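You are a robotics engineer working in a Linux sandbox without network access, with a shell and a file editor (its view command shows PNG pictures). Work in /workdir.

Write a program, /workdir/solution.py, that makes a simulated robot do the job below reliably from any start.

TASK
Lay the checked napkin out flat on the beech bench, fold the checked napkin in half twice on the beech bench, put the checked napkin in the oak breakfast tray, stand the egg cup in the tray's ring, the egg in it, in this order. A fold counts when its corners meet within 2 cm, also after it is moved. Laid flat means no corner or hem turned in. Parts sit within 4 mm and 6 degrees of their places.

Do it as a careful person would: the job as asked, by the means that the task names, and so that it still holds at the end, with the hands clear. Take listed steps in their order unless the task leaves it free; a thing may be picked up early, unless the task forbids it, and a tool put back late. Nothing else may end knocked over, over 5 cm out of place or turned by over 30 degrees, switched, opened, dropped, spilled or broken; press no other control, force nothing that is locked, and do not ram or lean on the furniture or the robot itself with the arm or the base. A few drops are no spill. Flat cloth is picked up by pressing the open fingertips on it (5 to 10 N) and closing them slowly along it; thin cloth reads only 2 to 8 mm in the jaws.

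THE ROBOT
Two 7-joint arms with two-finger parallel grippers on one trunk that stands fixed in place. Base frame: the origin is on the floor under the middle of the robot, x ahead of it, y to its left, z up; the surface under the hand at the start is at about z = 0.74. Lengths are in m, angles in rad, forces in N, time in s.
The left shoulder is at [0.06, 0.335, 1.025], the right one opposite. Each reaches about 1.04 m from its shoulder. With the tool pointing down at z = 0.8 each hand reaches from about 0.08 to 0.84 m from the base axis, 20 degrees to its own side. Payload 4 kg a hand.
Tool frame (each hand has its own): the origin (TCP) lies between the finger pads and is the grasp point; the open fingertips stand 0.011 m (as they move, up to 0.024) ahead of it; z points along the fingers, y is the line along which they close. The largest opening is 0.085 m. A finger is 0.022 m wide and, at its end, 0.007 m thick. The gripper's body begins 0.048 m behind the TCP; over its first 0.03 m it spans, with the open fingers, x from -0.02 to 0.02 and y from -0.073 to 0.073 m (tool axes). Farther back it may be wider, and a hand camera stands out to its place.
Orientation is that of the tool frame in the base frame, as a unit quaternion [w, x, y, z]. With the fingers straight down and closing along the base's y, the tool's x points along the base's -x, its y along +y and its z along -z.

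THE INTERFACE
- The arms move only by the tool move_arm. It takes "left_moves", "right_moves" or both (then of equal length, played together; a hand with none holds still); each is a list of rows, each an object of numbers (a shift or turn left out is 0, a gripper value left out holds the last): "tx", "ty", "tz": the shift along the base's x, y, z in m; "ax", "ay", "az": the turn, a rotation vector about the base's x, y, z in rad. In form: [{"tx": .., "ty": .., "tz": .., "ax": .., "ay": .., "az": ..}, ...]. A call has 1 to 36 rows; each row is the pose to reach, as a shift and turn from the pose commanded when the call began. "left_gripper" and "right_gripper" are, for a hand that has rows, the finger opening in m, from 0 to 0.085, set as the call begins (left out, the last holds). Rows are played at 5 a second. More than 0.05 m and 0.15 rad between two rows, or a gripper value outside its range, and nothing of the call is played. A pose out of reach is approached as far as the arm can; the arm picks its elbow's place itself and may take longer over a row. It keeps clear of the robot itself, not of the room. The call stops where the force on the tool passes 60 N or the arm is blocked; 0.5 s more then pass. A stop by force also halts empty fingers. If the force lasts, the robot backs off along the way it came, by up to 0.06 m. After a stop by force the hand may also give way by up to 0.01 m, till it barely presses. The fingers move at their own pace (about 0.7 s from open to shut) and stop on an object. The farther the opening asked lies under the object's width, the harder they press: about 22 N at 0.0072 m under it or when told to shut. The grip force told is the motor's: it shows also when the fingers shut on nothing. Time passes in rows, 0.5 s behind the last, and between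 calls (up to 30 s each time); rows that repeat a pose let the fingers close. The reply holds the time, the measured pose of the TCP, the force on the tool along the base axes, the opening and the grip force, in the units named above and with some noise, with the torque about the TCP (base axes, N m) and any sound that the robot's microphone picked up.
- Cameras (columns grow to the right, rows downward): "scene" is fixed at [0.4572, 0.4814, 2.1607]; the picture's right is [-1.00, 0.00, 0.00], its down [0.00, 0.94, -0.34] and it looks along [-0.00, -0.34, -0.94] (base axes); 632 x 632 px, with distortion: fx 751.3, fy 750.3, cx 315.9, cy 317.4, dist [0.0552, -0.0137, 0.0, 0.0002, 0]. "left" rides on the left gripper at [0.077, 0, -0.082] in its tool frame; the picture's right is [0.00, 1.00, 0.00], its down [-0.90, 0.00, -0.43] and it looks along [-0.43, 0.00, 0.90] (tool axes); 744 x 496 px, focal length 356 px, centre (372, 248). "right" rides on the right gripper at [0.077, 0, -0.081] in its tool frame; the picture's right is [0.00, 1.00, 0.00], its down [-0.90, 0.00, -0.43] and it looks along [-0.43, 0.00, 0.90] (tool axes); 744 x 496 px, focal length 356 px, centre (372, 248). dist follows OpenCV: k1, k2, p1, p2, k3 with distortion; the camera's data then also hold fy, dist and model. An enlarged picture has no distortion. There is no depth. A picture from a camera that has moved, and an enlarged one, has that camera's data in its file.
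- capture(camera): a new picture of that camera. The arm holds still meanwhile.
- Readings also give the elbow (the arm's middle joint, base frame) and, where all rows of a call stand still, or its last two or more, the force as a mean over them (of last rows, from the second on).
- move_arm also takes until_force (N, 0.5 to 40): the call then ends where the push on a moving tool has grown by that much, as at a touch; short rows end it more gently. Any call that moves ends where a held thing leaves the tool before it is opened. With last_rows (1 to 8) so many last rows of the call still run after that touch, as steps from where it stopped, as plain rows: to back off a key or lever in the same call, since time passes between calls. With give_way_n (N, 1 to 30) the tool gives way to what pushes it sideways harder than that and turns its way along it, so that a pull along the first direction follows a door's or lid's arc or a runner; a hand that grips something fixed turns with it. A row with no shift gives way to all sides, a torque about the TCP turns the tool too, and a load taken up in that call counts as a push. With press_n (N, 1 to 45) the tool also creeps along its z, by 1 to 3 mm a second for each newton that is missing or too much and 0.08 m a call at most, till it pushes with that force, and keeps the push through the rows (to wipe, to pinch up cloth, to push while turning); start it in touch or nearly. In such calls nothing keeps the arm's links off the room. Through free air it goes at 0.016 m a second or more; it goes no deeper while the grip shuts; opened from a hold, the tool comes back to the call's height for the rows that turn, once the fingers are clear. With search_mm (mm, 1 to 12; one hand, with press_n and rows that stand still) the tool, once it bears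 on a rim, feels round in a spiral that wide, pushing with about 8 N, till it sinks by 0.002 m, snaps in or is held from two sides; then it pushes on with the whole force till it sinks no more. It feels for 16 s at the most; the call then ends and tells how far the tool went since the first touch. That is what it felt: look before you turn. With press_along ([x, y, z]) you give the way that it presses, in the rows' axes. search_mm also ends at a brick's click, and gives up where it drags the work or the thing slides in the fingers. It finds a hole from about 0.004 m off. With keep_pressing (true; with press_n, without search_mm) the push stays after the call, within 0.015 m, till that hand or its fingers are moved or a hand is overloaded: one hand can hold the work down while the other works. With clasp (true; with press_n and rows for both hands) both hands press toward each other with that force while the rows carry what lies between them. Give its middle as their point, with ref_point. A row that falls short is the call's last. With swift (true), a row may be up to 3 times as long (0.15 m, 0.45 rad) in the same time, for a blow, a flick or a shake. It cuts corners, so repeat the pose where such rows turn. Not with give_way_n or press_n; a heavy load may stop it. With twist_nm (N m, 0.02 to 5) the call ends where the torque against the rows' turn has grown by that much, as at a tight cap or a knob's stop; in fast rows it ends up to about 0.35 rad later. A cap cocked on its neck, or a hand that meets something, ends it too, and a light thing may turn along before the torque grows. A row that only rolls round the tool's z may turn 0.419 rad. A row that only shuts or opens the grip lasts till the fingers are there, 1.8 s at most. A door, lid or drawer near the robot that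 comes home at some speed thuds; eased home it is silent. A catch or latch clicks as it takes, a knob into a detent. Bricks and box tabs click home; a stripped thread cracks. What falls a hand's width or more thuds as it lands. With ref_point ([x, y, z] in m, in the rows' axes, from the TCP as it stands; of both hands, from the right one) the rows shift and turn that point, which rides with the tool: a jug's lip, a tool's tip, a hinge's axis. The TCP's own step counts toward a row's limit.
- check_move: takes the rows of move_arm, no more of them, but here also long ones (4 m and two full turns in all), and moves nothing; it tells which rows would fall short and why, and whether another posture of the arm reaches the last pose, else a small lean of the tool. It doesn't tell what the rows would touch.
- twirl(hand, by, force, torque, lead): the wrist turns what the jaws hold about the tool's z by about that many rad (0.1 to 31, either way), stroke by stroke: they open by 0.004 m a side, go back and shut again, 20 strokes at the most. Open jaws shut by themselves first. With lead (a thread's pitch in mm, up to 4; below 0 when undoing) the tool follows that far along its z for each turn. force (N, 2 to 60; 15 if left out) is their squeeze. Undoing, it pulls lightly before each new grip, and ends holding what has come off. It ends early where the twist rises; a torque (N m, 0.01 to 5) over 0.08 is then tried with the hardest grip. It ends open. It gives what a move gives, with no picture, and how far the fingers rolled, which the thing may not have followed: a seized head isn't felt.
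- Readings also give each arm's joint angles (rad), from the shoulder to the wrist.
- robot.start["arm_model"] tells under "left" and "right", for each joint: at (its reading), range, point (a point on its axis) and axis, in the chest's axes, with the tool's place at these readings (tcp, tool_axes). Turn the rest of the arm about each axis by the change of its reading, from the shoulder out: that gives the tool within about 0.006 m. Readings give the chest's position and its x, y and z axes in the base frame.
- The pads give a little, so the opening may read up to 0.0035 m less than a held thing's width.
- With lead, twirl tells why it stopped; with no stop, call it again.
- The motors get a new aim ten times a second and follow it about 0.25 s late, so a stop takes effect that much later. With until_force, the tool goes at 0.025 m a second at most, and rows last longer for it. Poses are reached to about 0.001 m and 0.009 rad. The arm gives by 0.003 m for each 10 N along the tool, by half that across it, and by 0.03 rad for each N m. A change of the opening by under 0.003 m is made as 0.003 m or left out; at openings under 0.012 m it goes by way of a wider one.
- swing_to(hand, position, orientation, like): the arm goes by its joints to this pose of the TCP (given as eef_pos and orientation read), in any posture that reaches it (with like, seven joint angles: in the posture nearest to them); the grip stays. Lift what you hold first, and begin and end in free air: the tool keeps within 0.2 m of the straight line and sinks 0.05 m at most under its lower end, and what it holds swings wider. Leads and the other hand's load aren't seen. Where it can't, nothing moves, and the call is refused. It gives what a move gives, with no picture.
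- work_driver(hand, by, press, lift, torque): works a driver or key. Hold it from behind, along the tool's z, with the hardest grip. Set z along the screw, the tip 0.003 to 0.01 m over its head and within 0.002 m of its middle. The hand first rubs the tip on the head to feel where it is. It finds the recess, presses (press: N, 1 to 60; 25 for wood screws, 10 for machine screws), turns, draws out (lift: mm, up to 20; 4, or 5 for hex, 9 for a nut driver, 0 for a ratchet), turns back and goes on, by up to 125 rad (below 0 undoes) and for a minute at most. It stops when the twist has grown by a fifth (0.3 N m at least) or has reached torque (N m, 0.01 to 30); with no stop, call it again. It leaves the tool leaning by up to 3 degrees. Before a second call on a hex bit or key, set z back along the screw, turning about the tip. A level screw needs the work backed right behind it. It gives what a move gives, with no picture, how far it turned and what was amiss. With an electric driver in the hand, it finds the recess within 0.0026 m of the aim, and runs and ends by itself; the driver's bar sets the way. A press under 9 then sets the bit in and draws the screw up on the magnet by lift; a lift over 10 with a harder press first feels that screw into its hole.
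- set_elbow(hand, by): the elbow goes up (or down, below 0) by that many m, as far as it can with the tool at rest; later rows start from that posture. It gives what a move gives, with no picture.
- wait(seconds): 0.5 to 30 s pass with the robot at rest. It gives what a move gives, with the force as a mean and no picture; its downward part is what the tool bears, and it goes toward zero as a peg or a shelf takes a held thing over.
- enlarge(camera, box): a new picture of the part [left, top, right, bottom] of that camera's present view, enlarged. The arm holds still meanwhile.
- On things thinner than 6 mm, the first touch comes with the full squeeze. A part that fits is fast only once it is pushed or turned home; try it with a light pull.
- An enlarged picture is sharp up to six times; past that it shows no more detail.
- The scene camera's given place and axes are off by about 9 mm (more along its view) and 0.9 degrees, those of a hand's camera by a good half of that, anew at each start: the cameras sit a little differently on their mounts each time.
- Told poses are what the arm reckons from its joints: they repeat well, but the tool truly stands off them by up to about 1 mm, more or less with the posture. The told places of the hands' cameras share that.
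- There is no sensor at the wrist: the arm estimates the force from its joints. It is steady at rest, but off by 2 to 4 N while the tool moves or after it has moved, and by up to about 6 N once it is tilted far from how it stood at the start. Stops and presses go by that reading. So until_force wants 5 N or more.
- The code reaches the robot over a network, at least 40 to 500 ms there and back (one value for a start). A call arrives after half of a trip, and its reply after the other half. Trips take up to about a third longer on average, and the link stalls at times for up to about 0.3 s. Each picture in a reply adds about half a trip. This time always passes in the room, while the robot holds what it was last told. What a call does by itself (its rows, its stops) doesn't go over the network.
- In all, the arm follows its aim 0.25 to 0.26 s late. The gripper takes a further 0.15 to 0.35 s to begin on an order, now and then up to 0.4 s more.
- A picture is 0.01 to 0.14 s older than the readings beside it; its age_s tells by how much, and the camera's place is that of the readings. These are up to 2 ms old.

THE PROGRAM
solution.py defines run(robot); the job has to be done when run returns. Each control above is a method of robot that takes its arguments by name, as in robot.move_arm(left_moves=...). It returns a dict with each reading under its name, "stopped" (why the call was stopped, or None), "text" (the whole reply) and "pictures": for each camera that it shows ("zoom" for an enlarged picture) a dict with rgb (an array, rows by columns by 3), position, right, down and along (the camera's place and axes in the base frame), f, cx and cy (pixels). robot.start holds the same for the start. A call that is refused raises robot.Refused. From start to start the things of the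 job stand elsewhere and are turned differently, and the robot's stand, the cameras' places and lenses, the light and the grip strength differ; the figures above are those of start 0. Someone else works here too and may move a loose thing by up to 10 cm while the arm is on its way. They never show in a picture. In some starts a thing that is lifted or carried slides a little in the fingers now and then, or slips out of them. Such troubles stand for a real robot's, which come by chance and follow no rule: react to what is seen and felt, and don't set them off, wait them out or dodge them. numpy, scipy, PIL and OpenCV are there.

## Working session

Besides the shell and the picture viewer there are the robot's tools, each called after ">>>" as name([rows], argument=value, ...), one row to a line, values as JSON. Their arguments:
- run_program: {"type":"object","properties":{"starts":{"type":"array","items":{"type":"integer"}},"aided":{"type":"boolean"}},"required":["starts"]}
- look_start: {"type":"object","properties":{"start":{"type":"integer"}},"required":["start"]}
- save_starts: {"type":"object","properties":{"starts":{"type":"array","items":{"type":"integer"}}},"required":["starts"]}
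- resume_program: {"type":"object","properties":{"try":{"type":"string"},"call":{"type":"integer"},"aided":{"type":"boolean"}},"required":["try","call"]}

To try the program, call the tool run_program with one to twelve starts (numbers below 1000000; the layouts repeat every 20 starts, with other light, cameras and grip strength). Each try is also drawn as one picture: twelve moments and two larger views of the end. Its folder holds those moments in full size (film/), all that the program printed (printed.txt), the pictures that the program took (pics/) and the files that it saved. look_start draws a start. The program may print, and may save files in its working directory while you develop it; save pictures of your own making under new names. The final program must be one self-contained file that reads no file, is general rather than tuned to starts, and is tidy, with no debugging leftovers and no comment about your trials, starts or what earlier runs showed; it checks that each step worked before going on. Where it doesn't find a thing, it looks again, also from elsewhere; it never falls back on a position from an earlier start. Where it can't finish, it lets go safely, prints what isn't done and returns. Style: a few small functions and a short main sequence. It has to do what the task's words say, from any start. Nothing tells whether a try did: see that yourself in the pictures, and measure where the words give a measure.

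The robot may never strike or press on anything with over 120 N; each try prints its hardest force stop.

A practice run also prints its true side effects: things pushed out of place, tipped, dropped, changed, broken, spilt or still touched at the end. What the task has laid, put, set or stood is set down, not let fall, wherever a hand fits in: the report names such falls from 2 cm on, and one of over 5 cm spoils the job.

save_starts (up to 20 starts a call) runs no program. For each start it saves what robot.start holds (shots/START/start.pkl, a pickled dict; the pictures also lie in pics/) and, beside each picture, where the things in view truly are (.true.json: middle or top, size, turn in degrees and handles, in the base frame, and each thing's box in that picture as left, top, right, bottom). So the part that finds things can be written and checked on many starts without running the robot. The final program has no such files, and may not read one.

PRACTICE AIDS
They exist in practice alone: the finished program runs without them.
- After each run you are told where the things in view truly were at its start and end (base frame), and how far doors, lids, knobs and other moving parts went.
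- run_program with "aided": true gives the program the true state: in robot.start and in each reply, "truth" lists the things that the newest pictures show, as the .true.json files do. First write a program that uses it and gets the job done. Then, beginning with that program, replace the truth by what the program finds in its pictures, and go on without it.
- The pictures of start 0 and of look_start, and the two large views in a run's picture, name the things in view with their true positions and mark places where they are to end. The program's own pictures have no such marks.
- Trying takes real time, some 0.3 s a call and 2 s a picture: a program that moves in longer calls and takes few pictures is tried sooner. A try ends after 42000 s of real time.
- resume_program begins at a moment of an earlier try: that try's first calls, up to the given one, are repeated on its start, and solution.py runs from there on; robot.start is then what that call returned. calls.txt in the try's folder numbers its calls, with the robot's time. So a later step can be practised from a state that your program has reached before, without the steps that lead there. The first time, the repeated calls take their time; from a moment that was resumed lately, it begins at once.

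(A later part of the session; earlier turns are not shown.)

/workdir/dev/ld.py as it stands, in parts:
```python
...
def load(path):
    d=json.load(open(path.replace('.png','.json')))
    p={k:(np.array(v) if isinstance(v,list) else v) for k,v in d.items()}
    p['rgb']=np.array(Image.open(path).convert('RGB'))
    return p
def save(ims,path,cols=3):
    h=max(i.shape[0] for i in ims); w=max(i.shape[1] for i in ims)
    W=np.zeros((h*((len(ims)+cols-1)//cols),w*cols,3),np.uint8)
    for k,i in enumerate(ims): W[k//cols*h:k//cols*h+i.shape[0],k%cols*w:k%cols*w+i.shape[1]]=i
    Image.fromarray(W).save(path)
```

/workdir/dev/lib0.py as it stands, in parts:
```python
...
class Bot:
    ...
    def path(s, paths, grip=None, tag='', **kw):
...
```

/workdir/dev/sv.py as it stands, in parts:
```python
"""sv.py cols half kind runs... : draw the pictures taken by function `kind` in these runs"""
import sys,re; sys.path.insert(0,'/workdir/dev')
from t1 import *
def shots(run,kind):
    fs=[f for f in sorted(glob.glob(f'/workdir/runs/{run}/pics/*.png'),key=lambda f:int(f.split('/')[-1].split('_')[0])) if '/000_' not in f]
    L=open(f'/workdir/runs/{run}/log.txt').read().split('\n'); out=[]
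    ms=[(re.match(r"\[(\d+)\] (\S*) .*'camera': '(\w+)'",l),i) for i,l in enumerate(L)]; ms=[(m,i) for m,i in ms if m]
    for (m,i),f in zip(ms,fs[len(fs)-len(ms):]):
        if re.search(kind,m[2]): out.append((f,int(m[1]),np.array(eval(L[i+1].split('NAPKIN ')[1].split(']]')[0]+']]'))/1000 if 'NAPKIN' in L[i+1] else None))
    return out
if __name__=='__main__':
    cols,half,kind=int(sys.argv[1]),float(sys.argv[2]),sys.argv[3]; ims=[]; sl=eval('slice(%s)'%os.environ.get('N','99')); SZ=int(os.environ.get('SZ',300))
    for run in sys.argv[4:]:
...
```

View /tmp/a.png

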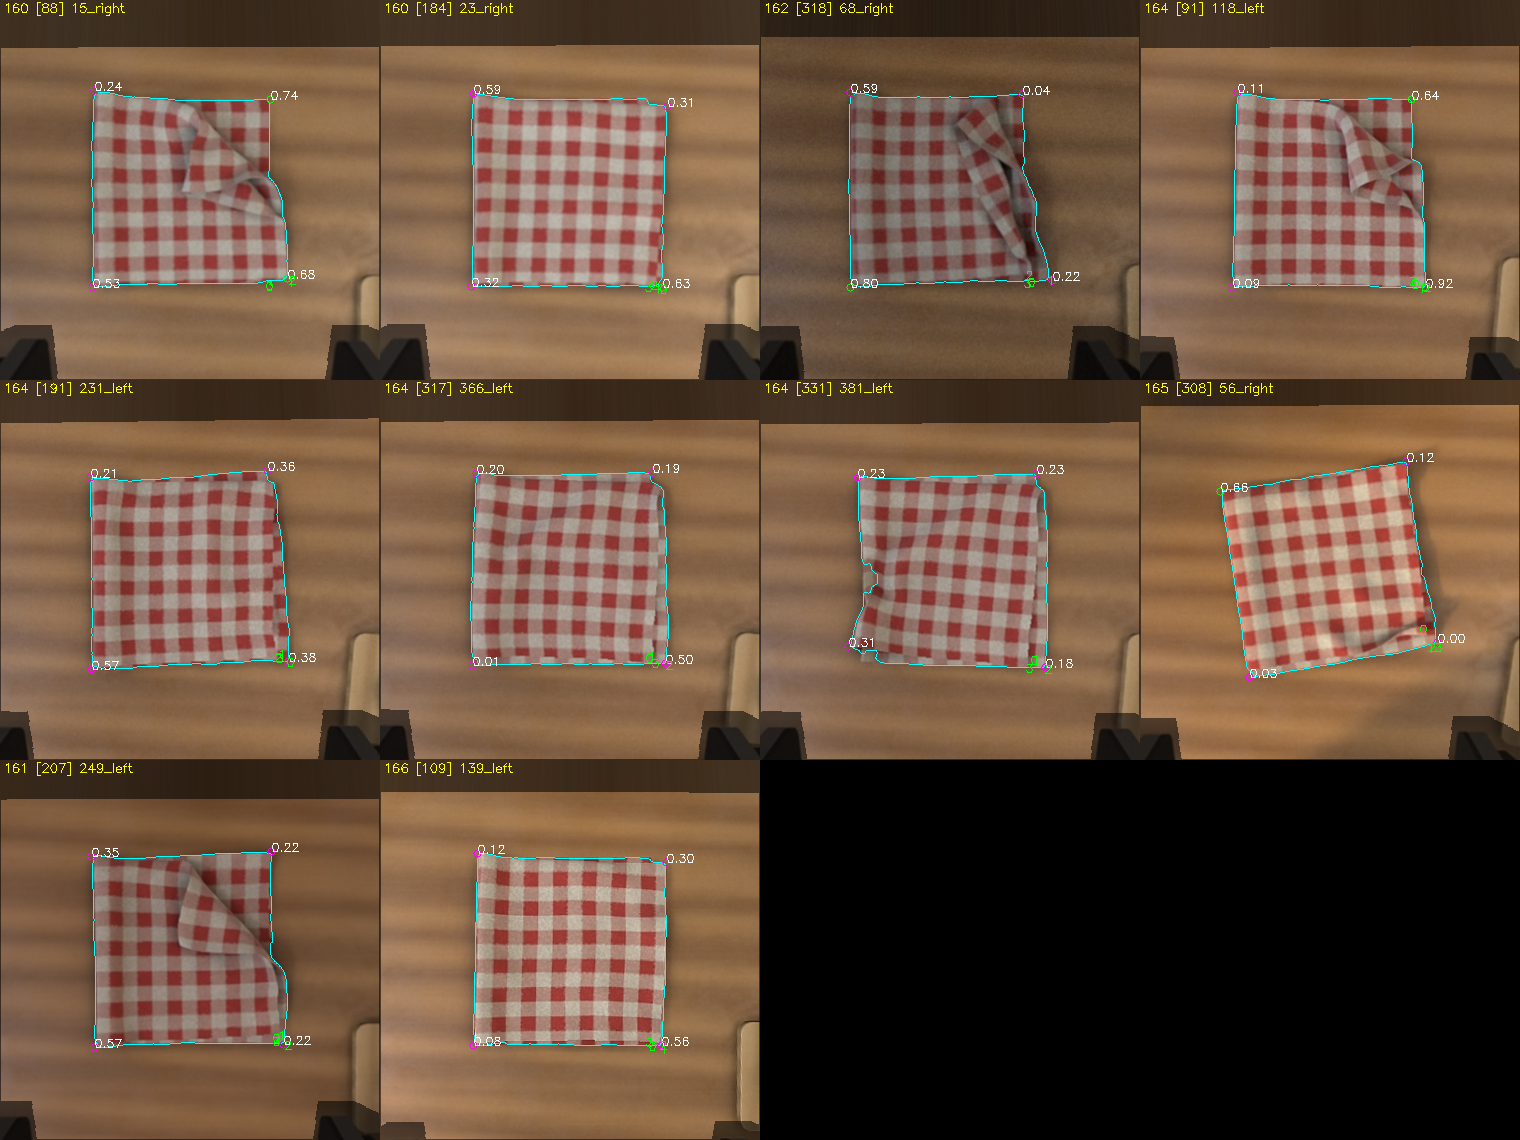

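```bash
cd /workdir/dev; cat > sr.py <<'E'
"""sr.py cols W kind runs: raw pictures"""
import sys; sys.path.insert(0,'/workdir/dev')
from sv import *
cols,W,kind=int(sys.argv[1]),int(sys.argv[2]),sys.argv[3]; ims=[]; sl=eval('slice(%s)'%os.environ.get('N','99'))
for run in sys.argv[4:]:
    run,*ns=run.split(':')
    for f,n,K in shots(run,kind)[sl]:
        if ns and str(n) not in ns[0].split(','): continue
        im=load(f)['rgb']; im=cv2.resize(im,(W,W*im.shape[0]//im.shape[1]),interpolation=cv2.INTER_AREA)
        cv2.putText(im,f'{run[-3:]} [{n}]',(4,14),0,0.5,(255,255,0),1); ims.append(im)
save(ims,'/tmp/a.png',cols)
E
python3 sr.py 5 372 'roll_over' 250_start{160,161,162,163,164,165,166,174,177}; cp /tmp/a.png /tmp/b.png;  python3 sr.py 5 372 'see_strip' 250_start{160,161,162,163,164,165,166,174,177}; grep -E "^\[(7[6-9]|8[0-9])\]" -A1 ../runs/250_start165/log.txt | cut -c1-330
```

```text
[76] fold_again>travel>go t=166.2 real=710 {'left_moves': 13, 'right_moves': 13, 'left_gripper': 0.085, 'right_gripper': 0.085}  l [0.4379, 0.2472, 0.8435] F[0.9, 1.2, 2.3] o0.0851 g0.1 q[-0.1, 0.5, -0.4, 2.0, 0.3, 0.7, -0.5] | r [0.4572, -0.1048, 0.8738] F[-0.1, 1.2, -0.5] o0.0851 g0.1 q[0.1, 0.6, -0.6, 1.7, 0.4, 0.9, -0.9]
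      NAPKIN [[453, -100, 745], [450, 265, 765], [452, 265, 758], [455, -99, 741]] 0.5 0.767
[77] serve_napkin>fold_again>look t=166.2 real=711 {'camera': 'left'}  
      NAPKIN [[453, -100, 745], [450, 265, 765], [452, 265, 758], [455, -99, 741]] 0.5 0.767
[78] fold_again>near_view>look t=166.2 real=711 {'camera': 'right'}  
      NAPKIN [[453, -100, 745], [450, 265, 765], [452, 265, 758], [455, -99, 741]] 0.5 0.767
[79] clamp_end>travel>go t=169.7 real=714 {'left_moves': 13, 'right_moves': 13, 'left_gripper': 0.04, 'right_gripper': 0.04}  l [0.4875, 0.2986, 0.8318] F[0.9, -0.1, 1.9] o0.0406 g0.0 q[-1.0, 1.2, -0.9, 1.7, -0.2, 0.9, 0.5] | r [0.4203, -0.4807, 1.0442] F[0.3, -0.4, -1.1] o0.04 g0.1 q[-0.9, 0.3, -0.6, 1.6, 0.2, 1.3, 0.2]
      NAPKIN [[453, -100, 745], [450, 265, 765], [452, 265, 758], [455, -99, 741]] 0.5 0.767
[80] fold_again>clamp_end>go t=172.0 real=718 {'left_moves': 9}  l [0.4875, 0.2644, 0.7825] F[0.8, 1.4, 1.3] o0.0406 g0.0 q[-0.9, 1.3, -0.8, 1.7, -0.2, 0.8, 0.5] | r [0.4203, -0.4804, 1.0441] F[0.4, -0.4, -1.1] o0.04 g0.0 q[-0.9, 0.3, -0.6, 1.6, 0.2, 1.3, 0.2]
      NAPKIN [[453, -100, 745], [450, 261, 768], [453, 262, 760], [455, -99, 741]] 0.5 0.769
[81] fold_again>clamp_end>go t=173.2 real=725 {'left_moves': 3, 'left_gripper': 0.0}  l [0.4876, 0.2635, 0.7848] F[0.9, 1.4, 1.4] o0.0016 g35.2 q[-0.9, 1.2, -0.8, 1.7, -0.2, 0.8, 0.5] | r [0.4203, -0.4804, 1.0441] F[0.4, 0.5, -0.5] o0.04 g0.1 q[-0.9, 0.3, -0.6, 1.6, 0.2, 1.3, 0.2]
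      NAPKIN [[453, -100, 745], [448, 242, 775], [452, 242, 773], [455, -99, 741]] 0.49 0.775
[82] fold_again>roll_over>go t=178.8 real=762 {'left_moves': 25}  l [0.4882, -0.089, 0.7922] F[0.1, 1.8, -0.3] o0.0016 g34.8 q[0.8, 1.0, -0.1, 1.1, 0.2, 1.2, -0.9] | r [0.4203, -0.4804, 1.0441] F[-0.9, 0.4, -0.3] o0.04 g0.0 q[-0.9, 0.3, -0.6, 1.6, 0.2, 1.3, 0.2]
      NAPKIN [[456, -103, 747], [449, -91, 766], [398, 183, 741], [456, -103, 741]] 0.37 0.779
[83] roll_over>near_view>look t=178.8 real=763 {'camera': 'left'}  
      NAPKIN [[456, -104, 747], [449, -91, 766], [398, 183, 741], [456, -103, 741]] 0.37 0.779
[84] fold_again>roll_over>go t=179.9 real=769 {'left_moves': 2}  l [0.4879, -0.1006, 0.7915] F[0.1, 1.8, 0.0] o0.0016 g34.7 q[0.8, 1.0, -0.1, 1.0, 0.2, 1.2, -0.9] | r [0.4203, -0.4804, 1.0441] F[-0.9, 0.5, -0.3] o0.04 g0.0 q[-0.9, 0.3, -0.6, 1.6, 0.2, 1.3, 0.2]
      NAPKIN [[455, -105, 744], [449, -102, 765], [394, 178, 742], [456, -103, 741]] 0.36 0.779
[85] roll_over>stroke_off>still t=181.1 real=774 {'left_moves': 2, 'left_gripper': 0.012}  l [0.4878, -0.1005, 0.7913] F[0.0, 1.8, 0.0] o0.0115 g0.0 q[0.8, 1.0, -0.1, 1.0, 0.2, 1.2, -0.9] | r [0.4203, -0.4804, 1.0441] F[-0.9, 0.4, -0.2] o0.04 g0.0 q[-0.9, 0.3, -0.6, 1.6, 0.2, 1.3, 0.2]
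      NAPKIN [[455, -105, 743], [455, -113, 744], [394, 178, 742], [456, -103, 741]] 0.37 0.772
[86] roll_over>stroke_off>go t=183.1 real=776 {'left_moves': 7}  l [0.4877, -0.1468, 0.8424] F[0.8, -0.1, -1.2] o0.0115 g0.1 q[0.9, 1.1, -0.1, 0.7, 0.2, 1.4, -0.9] | r [0.4203, -0.4803, 1.0441] F[-0.9, 0.5, -0.3] o0.04 g0.0 q[-0.9, 0.3, -0.6, 1.6, 0.2, 1.3, 0.2]
      NAPKIN [[455, -105, 743], [455, -113, 744], [394, 178, 742], [456, -103, 741]] 0.37 0.772
[87] fold_again>travel>go t=187.5 real=779 {'left_moves': 19, 'left_gripper': 0.085}  l [0.4198, 0.4809, 1.0434] F[0.6, -1.0, 0.2] o0.0851 g0.1 q[-0.3, 0.2, 0.1, 1.6, -0.0, 1.3, 0.4] | r [0.4203, -0.4802, 1.0441] F[-0.4, -0.3, -0.8] o0.04 g0.1 q[-0.9, 0.3, -0.6, 1.6, 0.2, 1.3, 0.2]
      NAPKIN [[455, -105, 743], [455, -113, 744], [394, 178, 742], [456, -103, 741]] 0.37 0.772
[88] fold_again>travel>go t=191.4 real=782 {'right_moves': 13, 'right_gripper': 0.085}  l [0.4197, 0.4808, 1.0436] F[0.6, -0.9, 0.2] o0.0851 g0.1 q[-0.3, 0.2, 0.1, 1.6, -0.0, 1.3, 0.4] | r [0.4578, -0.1037, 0.8739] F[-2.0, -0.8, -2.1] o0.0851 g0.1 q[0.1, 0.6, -0.6, 1.7, 0.4, 0.9, -0.9]
      NAPKIN [[455, -105, 743], [455, -113, 744], [394, 178, 742], [456, -103, 741]] 0.37 0.772
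[89] fold_again>near_view>look t=191.4 real=783 {'camera': 'right'}  
      NAPKIN [[455, -105, 743], [455, -113, 744], [394, 178, 742], [456, -103, 741]] 0.37 0.772
```

View /tmp/b.png

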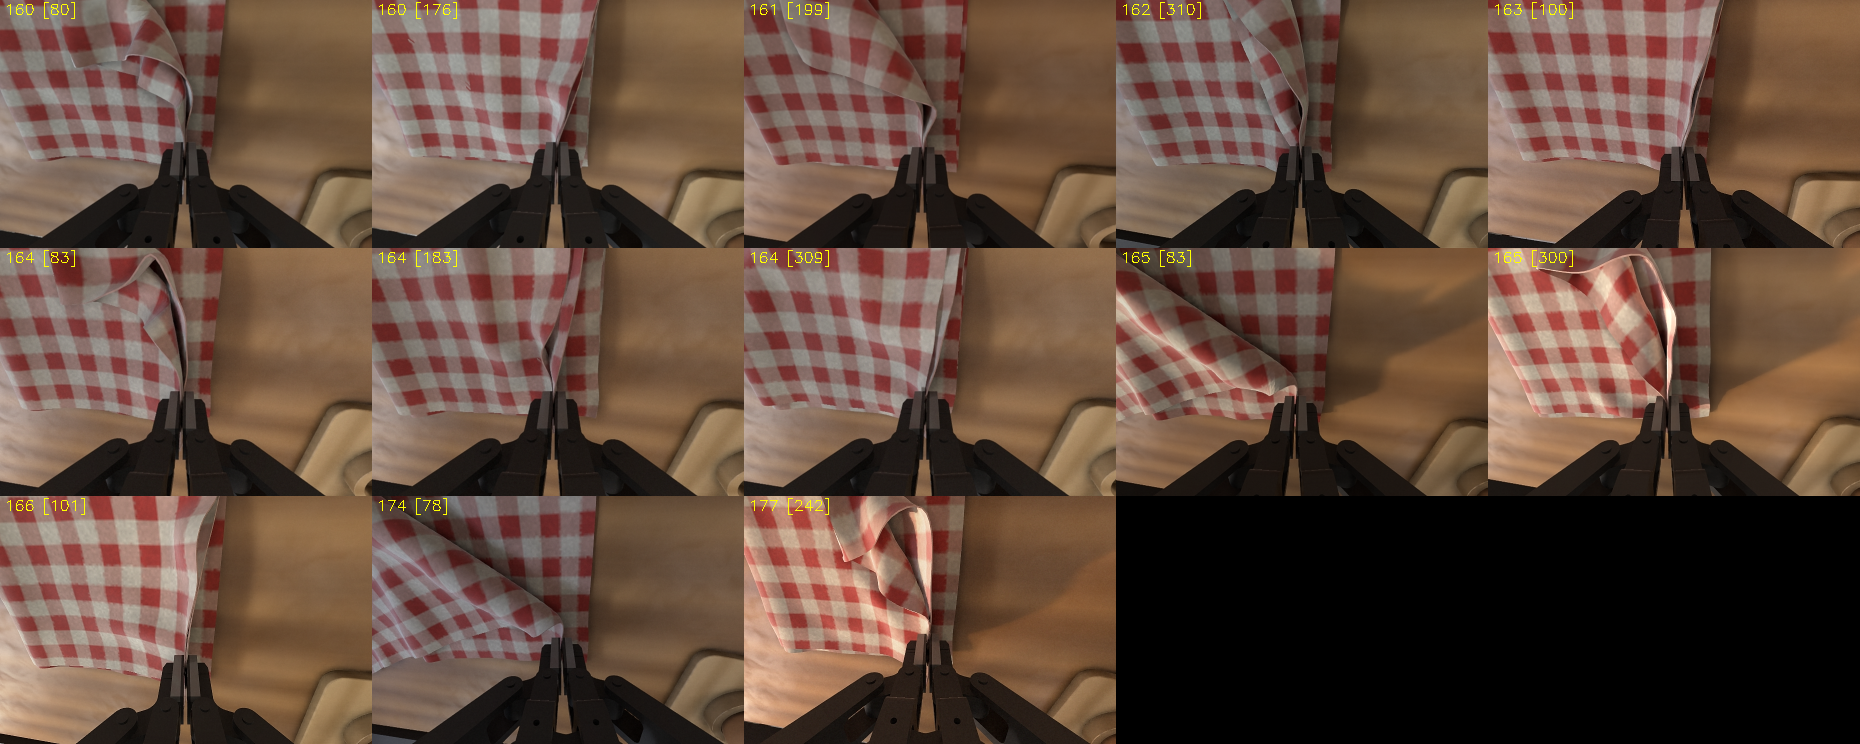

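View /tmp/a.png

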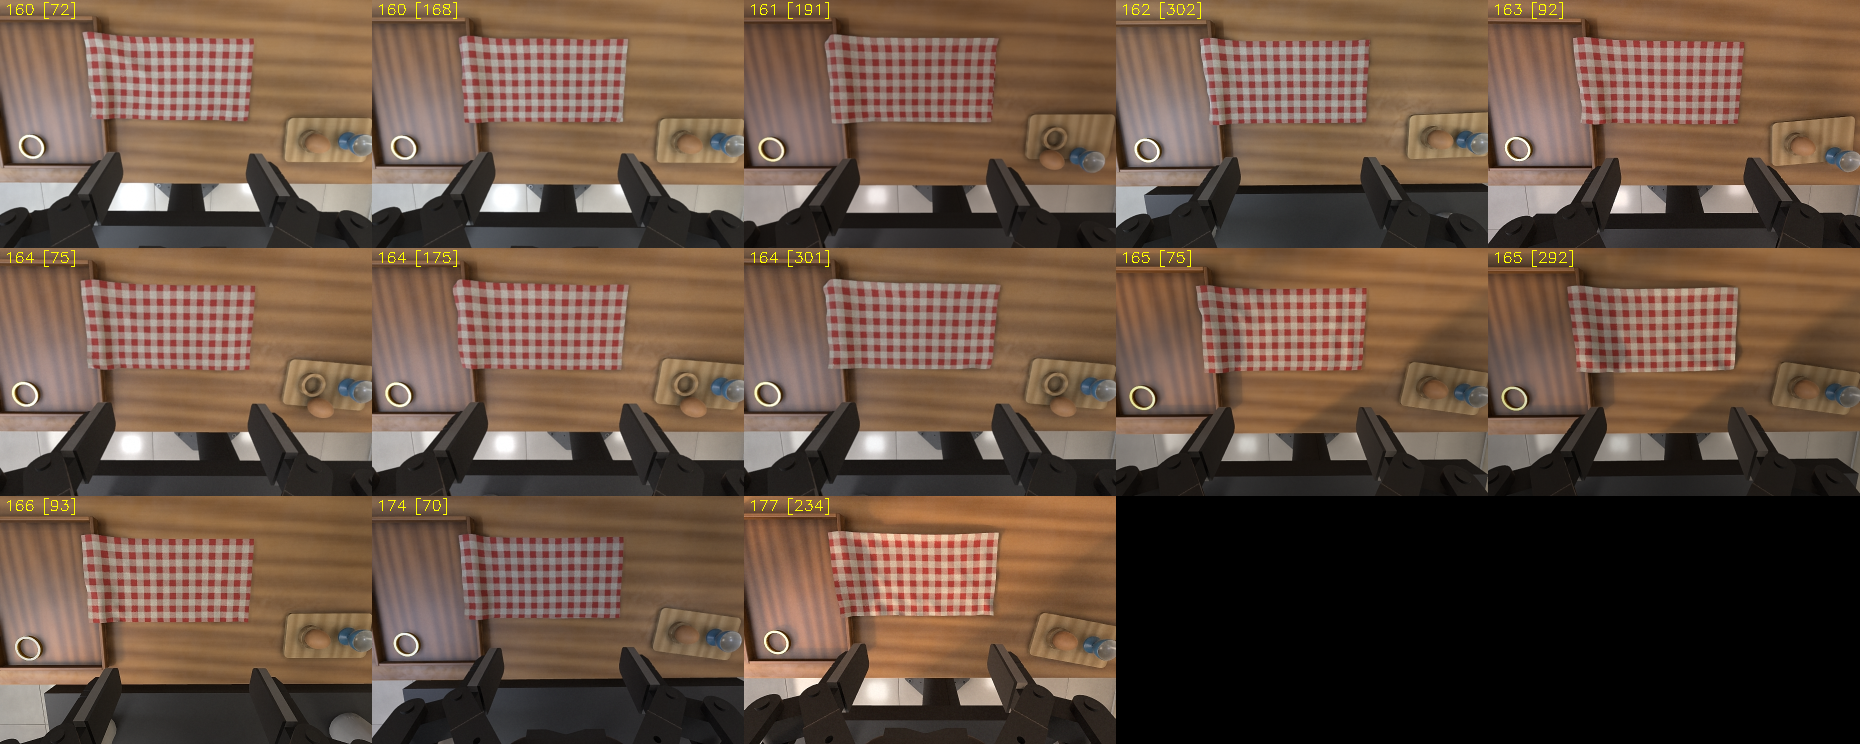

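```bash
cd /workdir/dev; grep -l -i "roll" x*.py; for r in ../runs/250_* ../runs/219_*; do python3 - $r <<'E'
import sys,re,numpy as np
L=open(sys.argv[1]+'/log.txt').read().split('\n'); P=open(sys.argv[1]+'/printed.txt').read(); J=re.findall(r'jut (\S+)',P); k=0; prev=None
for i,a in enumerate(L):
    if 'clamp_end>go' in a and "'left_gripper': 0.0}" in a:
        f=lambda b: np.array(eval(b.split('NAPKIN ')[1].split(']]')[0]+']]'))
        p=np.array(eval(re.findall(r' l (\[[^\]]*\])',a)[0]))*1000
        out=[]
        for b in (L[i-3],L[i-1],L[i+1]):
            K=f(b); idx=np.argsort(-f(L[i-3])[:,1])[:2]; idx=idx[np.argsort(-f(L[i-3])[idx,2])]; out.append((K[idx]-[p[0],p[1],740]).round().astype(int).tolist())
        print(sys.argv[1][-3:],a.split()[0],'jut',J[min(k,len(J)-1)],re.findall(r' o(\S+)',a)[0],re.findall(r' o(\S+)',L[i+2])[0],*out); k+=1
E
done
```

```text
x10.py
x2.py
x25.py
x5.py
x50.py
x6.py
x7.py
160 [78] jut 16 0.0021 0.0021 [[-31, -1, 27], [-27, 6, 22]] [[-29, -2, 26], [-24, 5, 24]] [[-30, -10, 41], [-25, -3, 42]]
160 [174] jut 17 0.0021 0.0021 [[-33, -4, 30], [-30, -5, 27]] [[-33, -4, 30], [-30, -5, 27]] [[-34, -16, 39], [-31, -14, 32]]
161 [197] jut 20 0.0021 0.0021 [[-35, 1, 23], [-27, -3, 22]] [[-35, 1, 23], [-27, -3, 22]] [[-36, -8, 36], [-26, -11, 35]]
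162 [308] jut 13 0.002 0.002 [[-33, 4, 27], [-32, 2, 13]] [[-33, -2, 35], [-33, -8, 15]] [[-30, -10, 49], [-16, -6, 41]]
163 [98] jut 12 0.002 0.002 [[-31, 3, 25], [-29, 7, 24]] [[-30, 1, 28], [-29, 5, 26]] [[-30, -9, 35], [-27, -6, 37]]
164 [81] jut 14 0.0021 0.0021 [[-33, -6, 23], [-33, 4, 20]] [[-32, -8, 25], [-31, 3, 25]] [[-34, -12, 33], [-30, -3, 38]]
164 [181] jut 19 0.0016 0.0016 [[-24, -4, 17], [-31, -4, 16]] [[-24, -4, 17], [-31, -4, 16]] [[-21, -14, 35], [-32, -14, 39]]
164 [307] jut 19 0.0016 0.0016 [[-33, -1, 34], [-31, -10, 21]] [[-33, -1, 34], [-31, -10, 21]] [[-33, -15, 44], [-32, -17, 30]]
165 [81] jut 17 0.0016 0.0016 [[-38, 2, 25], [-36, 2, 18]] [[-38, -2, 28], [-35, -2, 20]] [[-40, -22, 35], [-36, -22, 33]]
165 [298] jut 16 0.009 0.0026 [[-31, 2, 25], [-3, 0, 15]] [[-30, -1, 31], [-2, -7, 16]] [[-26, -7, 50], [-4, -15, 32]]
166 [99] jut 19 0.002 0.002 [[-35, 1, 25], [-30, 0, 21]] [[-34, 0, 25], [-30, 0, 22]] [[-35, -9, 38], [-30, -8, 37]]
174 [76] jut 18 0.0016 0.0016 [[-34, 2, 29], [-31, -2, 14]] [[-33, -1, 30], [-30, -7, 11]] [[-36, -16, 30], [-28, -11, 23]]
177 [240] jut 8 0.002 0.002 [[-37, -7, 33], [-35, -6, 32]] [[-37, -7, 33], [-35, -6, 32]] [[-36, -11, 35], [-34, -10, 35]]
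141 [81] jut 16 0.002 0.002 [[-33, 1, 25], [-31, 2, 21]] [[-33, -2, 28], [-30, 0, 26]] [[-29, -11, 41], [-26, -7, 39]]
143 [86] jut 14 0.0024 0.0024 [[-33, 2, 25], [-3, 2, 16]] [[-32, -1, 31], [-3, -5, 16]] [[-34, -10, 38], [-2, -14, 36]]
144 [270] jut 16 0.002 0.002 [[-32, -2, 24], [-26, -7, 19]] [[-32, -2, 24], [-26, -7, 19]] [[-32, -16, 38], [-24, -13, 26]]
145 [86] jut 11 0.002 0.002 [[-30, 4, 31], [-31, 6, 22]] [[-29, 2, 32], [-29, 5, 24]] [[-26, -9, 40], [-27, -7, 41]]
147 [102] jut 16 0.0015 0.0015 [[-38, -1, 16], [-35, -1, 15]] [[-38, -4, 20], [-34, -4, 16]] [[-39, -17, 34], [-32, -13, 35]]
149 [82] jut 13 0.0021 0.0021 [[-31, 0, 30], [-30, 2, 22]] [[-31, 0, 30], [-30, 2, 22]] [[-31, -6, 39], [-28, -2, 34]]
150 [76] jut 14 0.0019 0.0019 [[-34, 2, 28], [-30, 2, 26]] [[-34, 2, 28], [-30, 2, 25]] [[-34, -6, 41], [-31, -5, 38]]
151 [82] jut 17 0.0021 0.0021 [[-34, 3, 24], [-32, 2, 21]] [[-33, 1, 28], [-31, 1, 25]] [[-32, -8, 40], [-29, -6, 36]]
153 [81] jut 19 0.002 0.002 [[-36, 3, 27], [-31, 5, 21]] [[-34, 1, 27], [-30, 2, 23]] [[-34, -7, 40], [-25, -5, 40]]
```

```bash
cd /workdir/dev; N=0,10 python3 sr.py 5 372 'survey' 250_start177; cp /tmp/a.png /tmp/b.png; N=0,10 python3 sr.py 5 372 'sight' 250_start166; grep -E "^\[" ../runs/250_start177/log.txt | head -26 | cut -c1-200
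```

```text
[1] look_at>travel>go t=6.4 real=5 {'left_moves': 27, 'right_moves': 27, 'left_gripper': 0.085, 'right_gripper': 0.085}  l [0.3734, 0.3598, 1.2034] F[-2.4, -1.7, 1.2] o0.0851 g0.0 q[-0.8, -0.2, -0.5, 
[2] locate>look_at>look t=6.4 real=7 {'camera': 'left'}  
[3] look_at>travel>go t=9.8 real=9 {'left_moves': 11, 'right_moves': 11, 'left_gripper': 0.085, 'right_gripper': 0.085}  l [0.4197, 0.48, 1.044] F[-2.3, -3.1, 1.9] o0.0851 g0.0 q[-0.7, 0.2, -0.4, 1.6,
[4] locate>look_at>look t=9.8 real=10 {'camera': 'right'}  
[5] look_at>travel>go t=12.4 real=12 {'left_moves': 7, 'right_moves': 7, 'left_gripper': 0.085, 'right_gripper': 0.085}  l [0.4202, 0.4802, 1.0432] F[-1.3, -3.0, 2.3] o0.0851 g0.1 q[-0.7, 0.2, -0.4, 1
[6] survey>look_at>look t=12.4 real=14 {'camera': 'right'}  
[7] look_at>travel>go t=16.5 real=17 {'left_moves': 15, 'right_moves': 15, 'left_gripper': 0.085, 'right_gripper': 0.085}  l [0.4445, 0.0197, 1.2431] F[-2.5, -2.1, 0.6] o0.0851 g0.1 q[0.4, 0.4, -0.8, 
[8] survey>look_at>look t=16.5 real=18 {'camera': 'left'}  
[9] look_at>travel>go t=20.9 real=22 {'left_moves': 15, 'right_moves': 15, 'left_gripper': 0.085, 'right_gripper': 0.085}  l [0.4198, 0.481, 1.0442] F[-2.1, -2.8, 0.4] o0.0851 g0.0 q[-0.8, 0.2, -0.5, 
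[10] survey>look_at>look t=20.9 real=23 {'camera': 'right'}  
[11] look_at>travel>go t=24.2 real=25 {'left_moves': 11, 'right_moves': 11, 'left_gripper': 0.085, 'right_gripper': 0.085}  l [0.4277, 0.3688, 1.2433] F[-4.1, -3.4, 2.2] o0.0851 g0.1 q[-0.7, -0.0, -0.
[12] survey>look_at>look t=24.2 real=26 {'camera': 'left'}  
[13] set_down>park>still t=25.5 real=27 {'left_moves': 1, 'left_gripper': 0.085}  l [0.4277, 0.3688, 1.2431] F[-4.1, -3.4, 2.2] o0.0851 g0.2 q[-0.7, -0.0, -0.5, 1.3, -0.1, 1.6, 0.2] | r [0.4206, -0.48
[14] park>lift>go t=26.8 real=28 {'left_moves': 3}  l [0.4272, 0.3685, 1.2929] F[-3.2, -3.4, -1.1] o0.0851 g0.0 q[-0.7, 0.0, -0.6, 1.1, -0.0, 1.8, 0.1] | r [0.4206, -0.4803, 1.0439] F[0.5, -0.6, -0.7]
[15] park>travel>go t=29.7 real=31 {'left_moves': 11, 'left_gripper': 0.085}  l [0.4198, 0.4802, 1.0444] F[-2.6, -2.1, 0.6] o0.0851 g0.0 q[-0.8, 0.2, -0.5, 1.6, 0.1, 1.3, 0.3] | r [0.4205, -0.4802, 1.
[16] set_down>park>still t=30.7 real=32 {'right_moves': 1, 'right_gripper': 0.085}  l [0.4199, 0.4802, 1.0447] F[-2.6, -2.1, 0.5] o0.0851 g0.0 q[-0.8, 0.2, -0.5, 1.6, 0.1, 1.3, 0.3] | r [0.4205, -0.48
[17] park>lift>go t=32.0 real=33 {'right_moves': 3}  l [0.4199, 0.4803, 1.0446] F[-2.6, -2.1, 0.5] o0.0851 g0.1 q[-0.8, 0.2, -0.5, 1.6, 0.1, 1.3, 0.3] | r [0.4199, -0.4803, 1.0945] F[0.1, 0.5, -1.4] o
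[18] park>travel>go t=33.7 real=34 {'right_moves': 5, 'right_gripper': 0.085}  l [0.4199, 0.4803, 1.0446] F[-2.3, -1.8, 0.7] o0.0851 g0.0 q[-0.8, 0.2, -0.5, 1.6, 0.1, 1.3, 0.3] | r [0.4208, -0.48, 1.0
[19] look_at>travel>go t=36.7 real=36 {'left_moves': 11, 'right_moves': 11, 'left_gripper': 0.085, 'right_gripper': 0.085}  l [0.4205, 0.4803, 1.0438] F[-2.2, -0.4, 0.4] o0.0851 g0.0 q[-0.8, 0.2, -0.5
[20] survey>look_at>look t=36.7 real=37 {'camera': 'right'}  
[21] look_at>travel>go t=40.8 real=40 {'left_moves': 15, 'right_moves': 15, 'left_gripper': 0.085, 'right_gripper': 0.085}  l [0.4438, 0.0201, 1.2426] F[-2.4, -2.6, 0.2] o0.0851 g0.1 q[0.4, 0.4, -0.8,
[22] survey>look_at>look t=40.8 real=41 {'camera': 'left'}  
[23] look_at>travel>go t=45.1 real=45 {'left_moves': 15, 'right_moves': 15, 'left_gripper': 0.085, 'right_gripper': 0.085}  l [0.4203, 0.4806, 1.044] F[-1.5, -1.2, 2.1] o0.0851 g0.0 q[-0.8, 0.3, -0.5,
[24] survey>look_at>look t=45.1 real=45 {'camera': 'right'}  
[25] open_out>travel>go t=50.2 real=49 {'left_moves': 19, 'right_moves': 19, 'left_gripper': 0.085, 'right_gripper': 0.085}  l [0.4203, 0.48, 1.0444] F[-1.9, -0.9, 2.0] o0.0851 g0.1 q[-0.8, 0.3, -0.5,
[26] pinch>travel>go t=52.8 real=53 {'right_moves': 6, 'right_gripper': 0.045}  l [0.4202, 0.48, 1.0443] F[-1.8, -1.1, 2.1] o0.0851 g0.0 q[-0.8, 0.3, -0.5, 1.6, 0.1, 1.3, 0.3] | r [0.6207, -0.1875, 0.
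```

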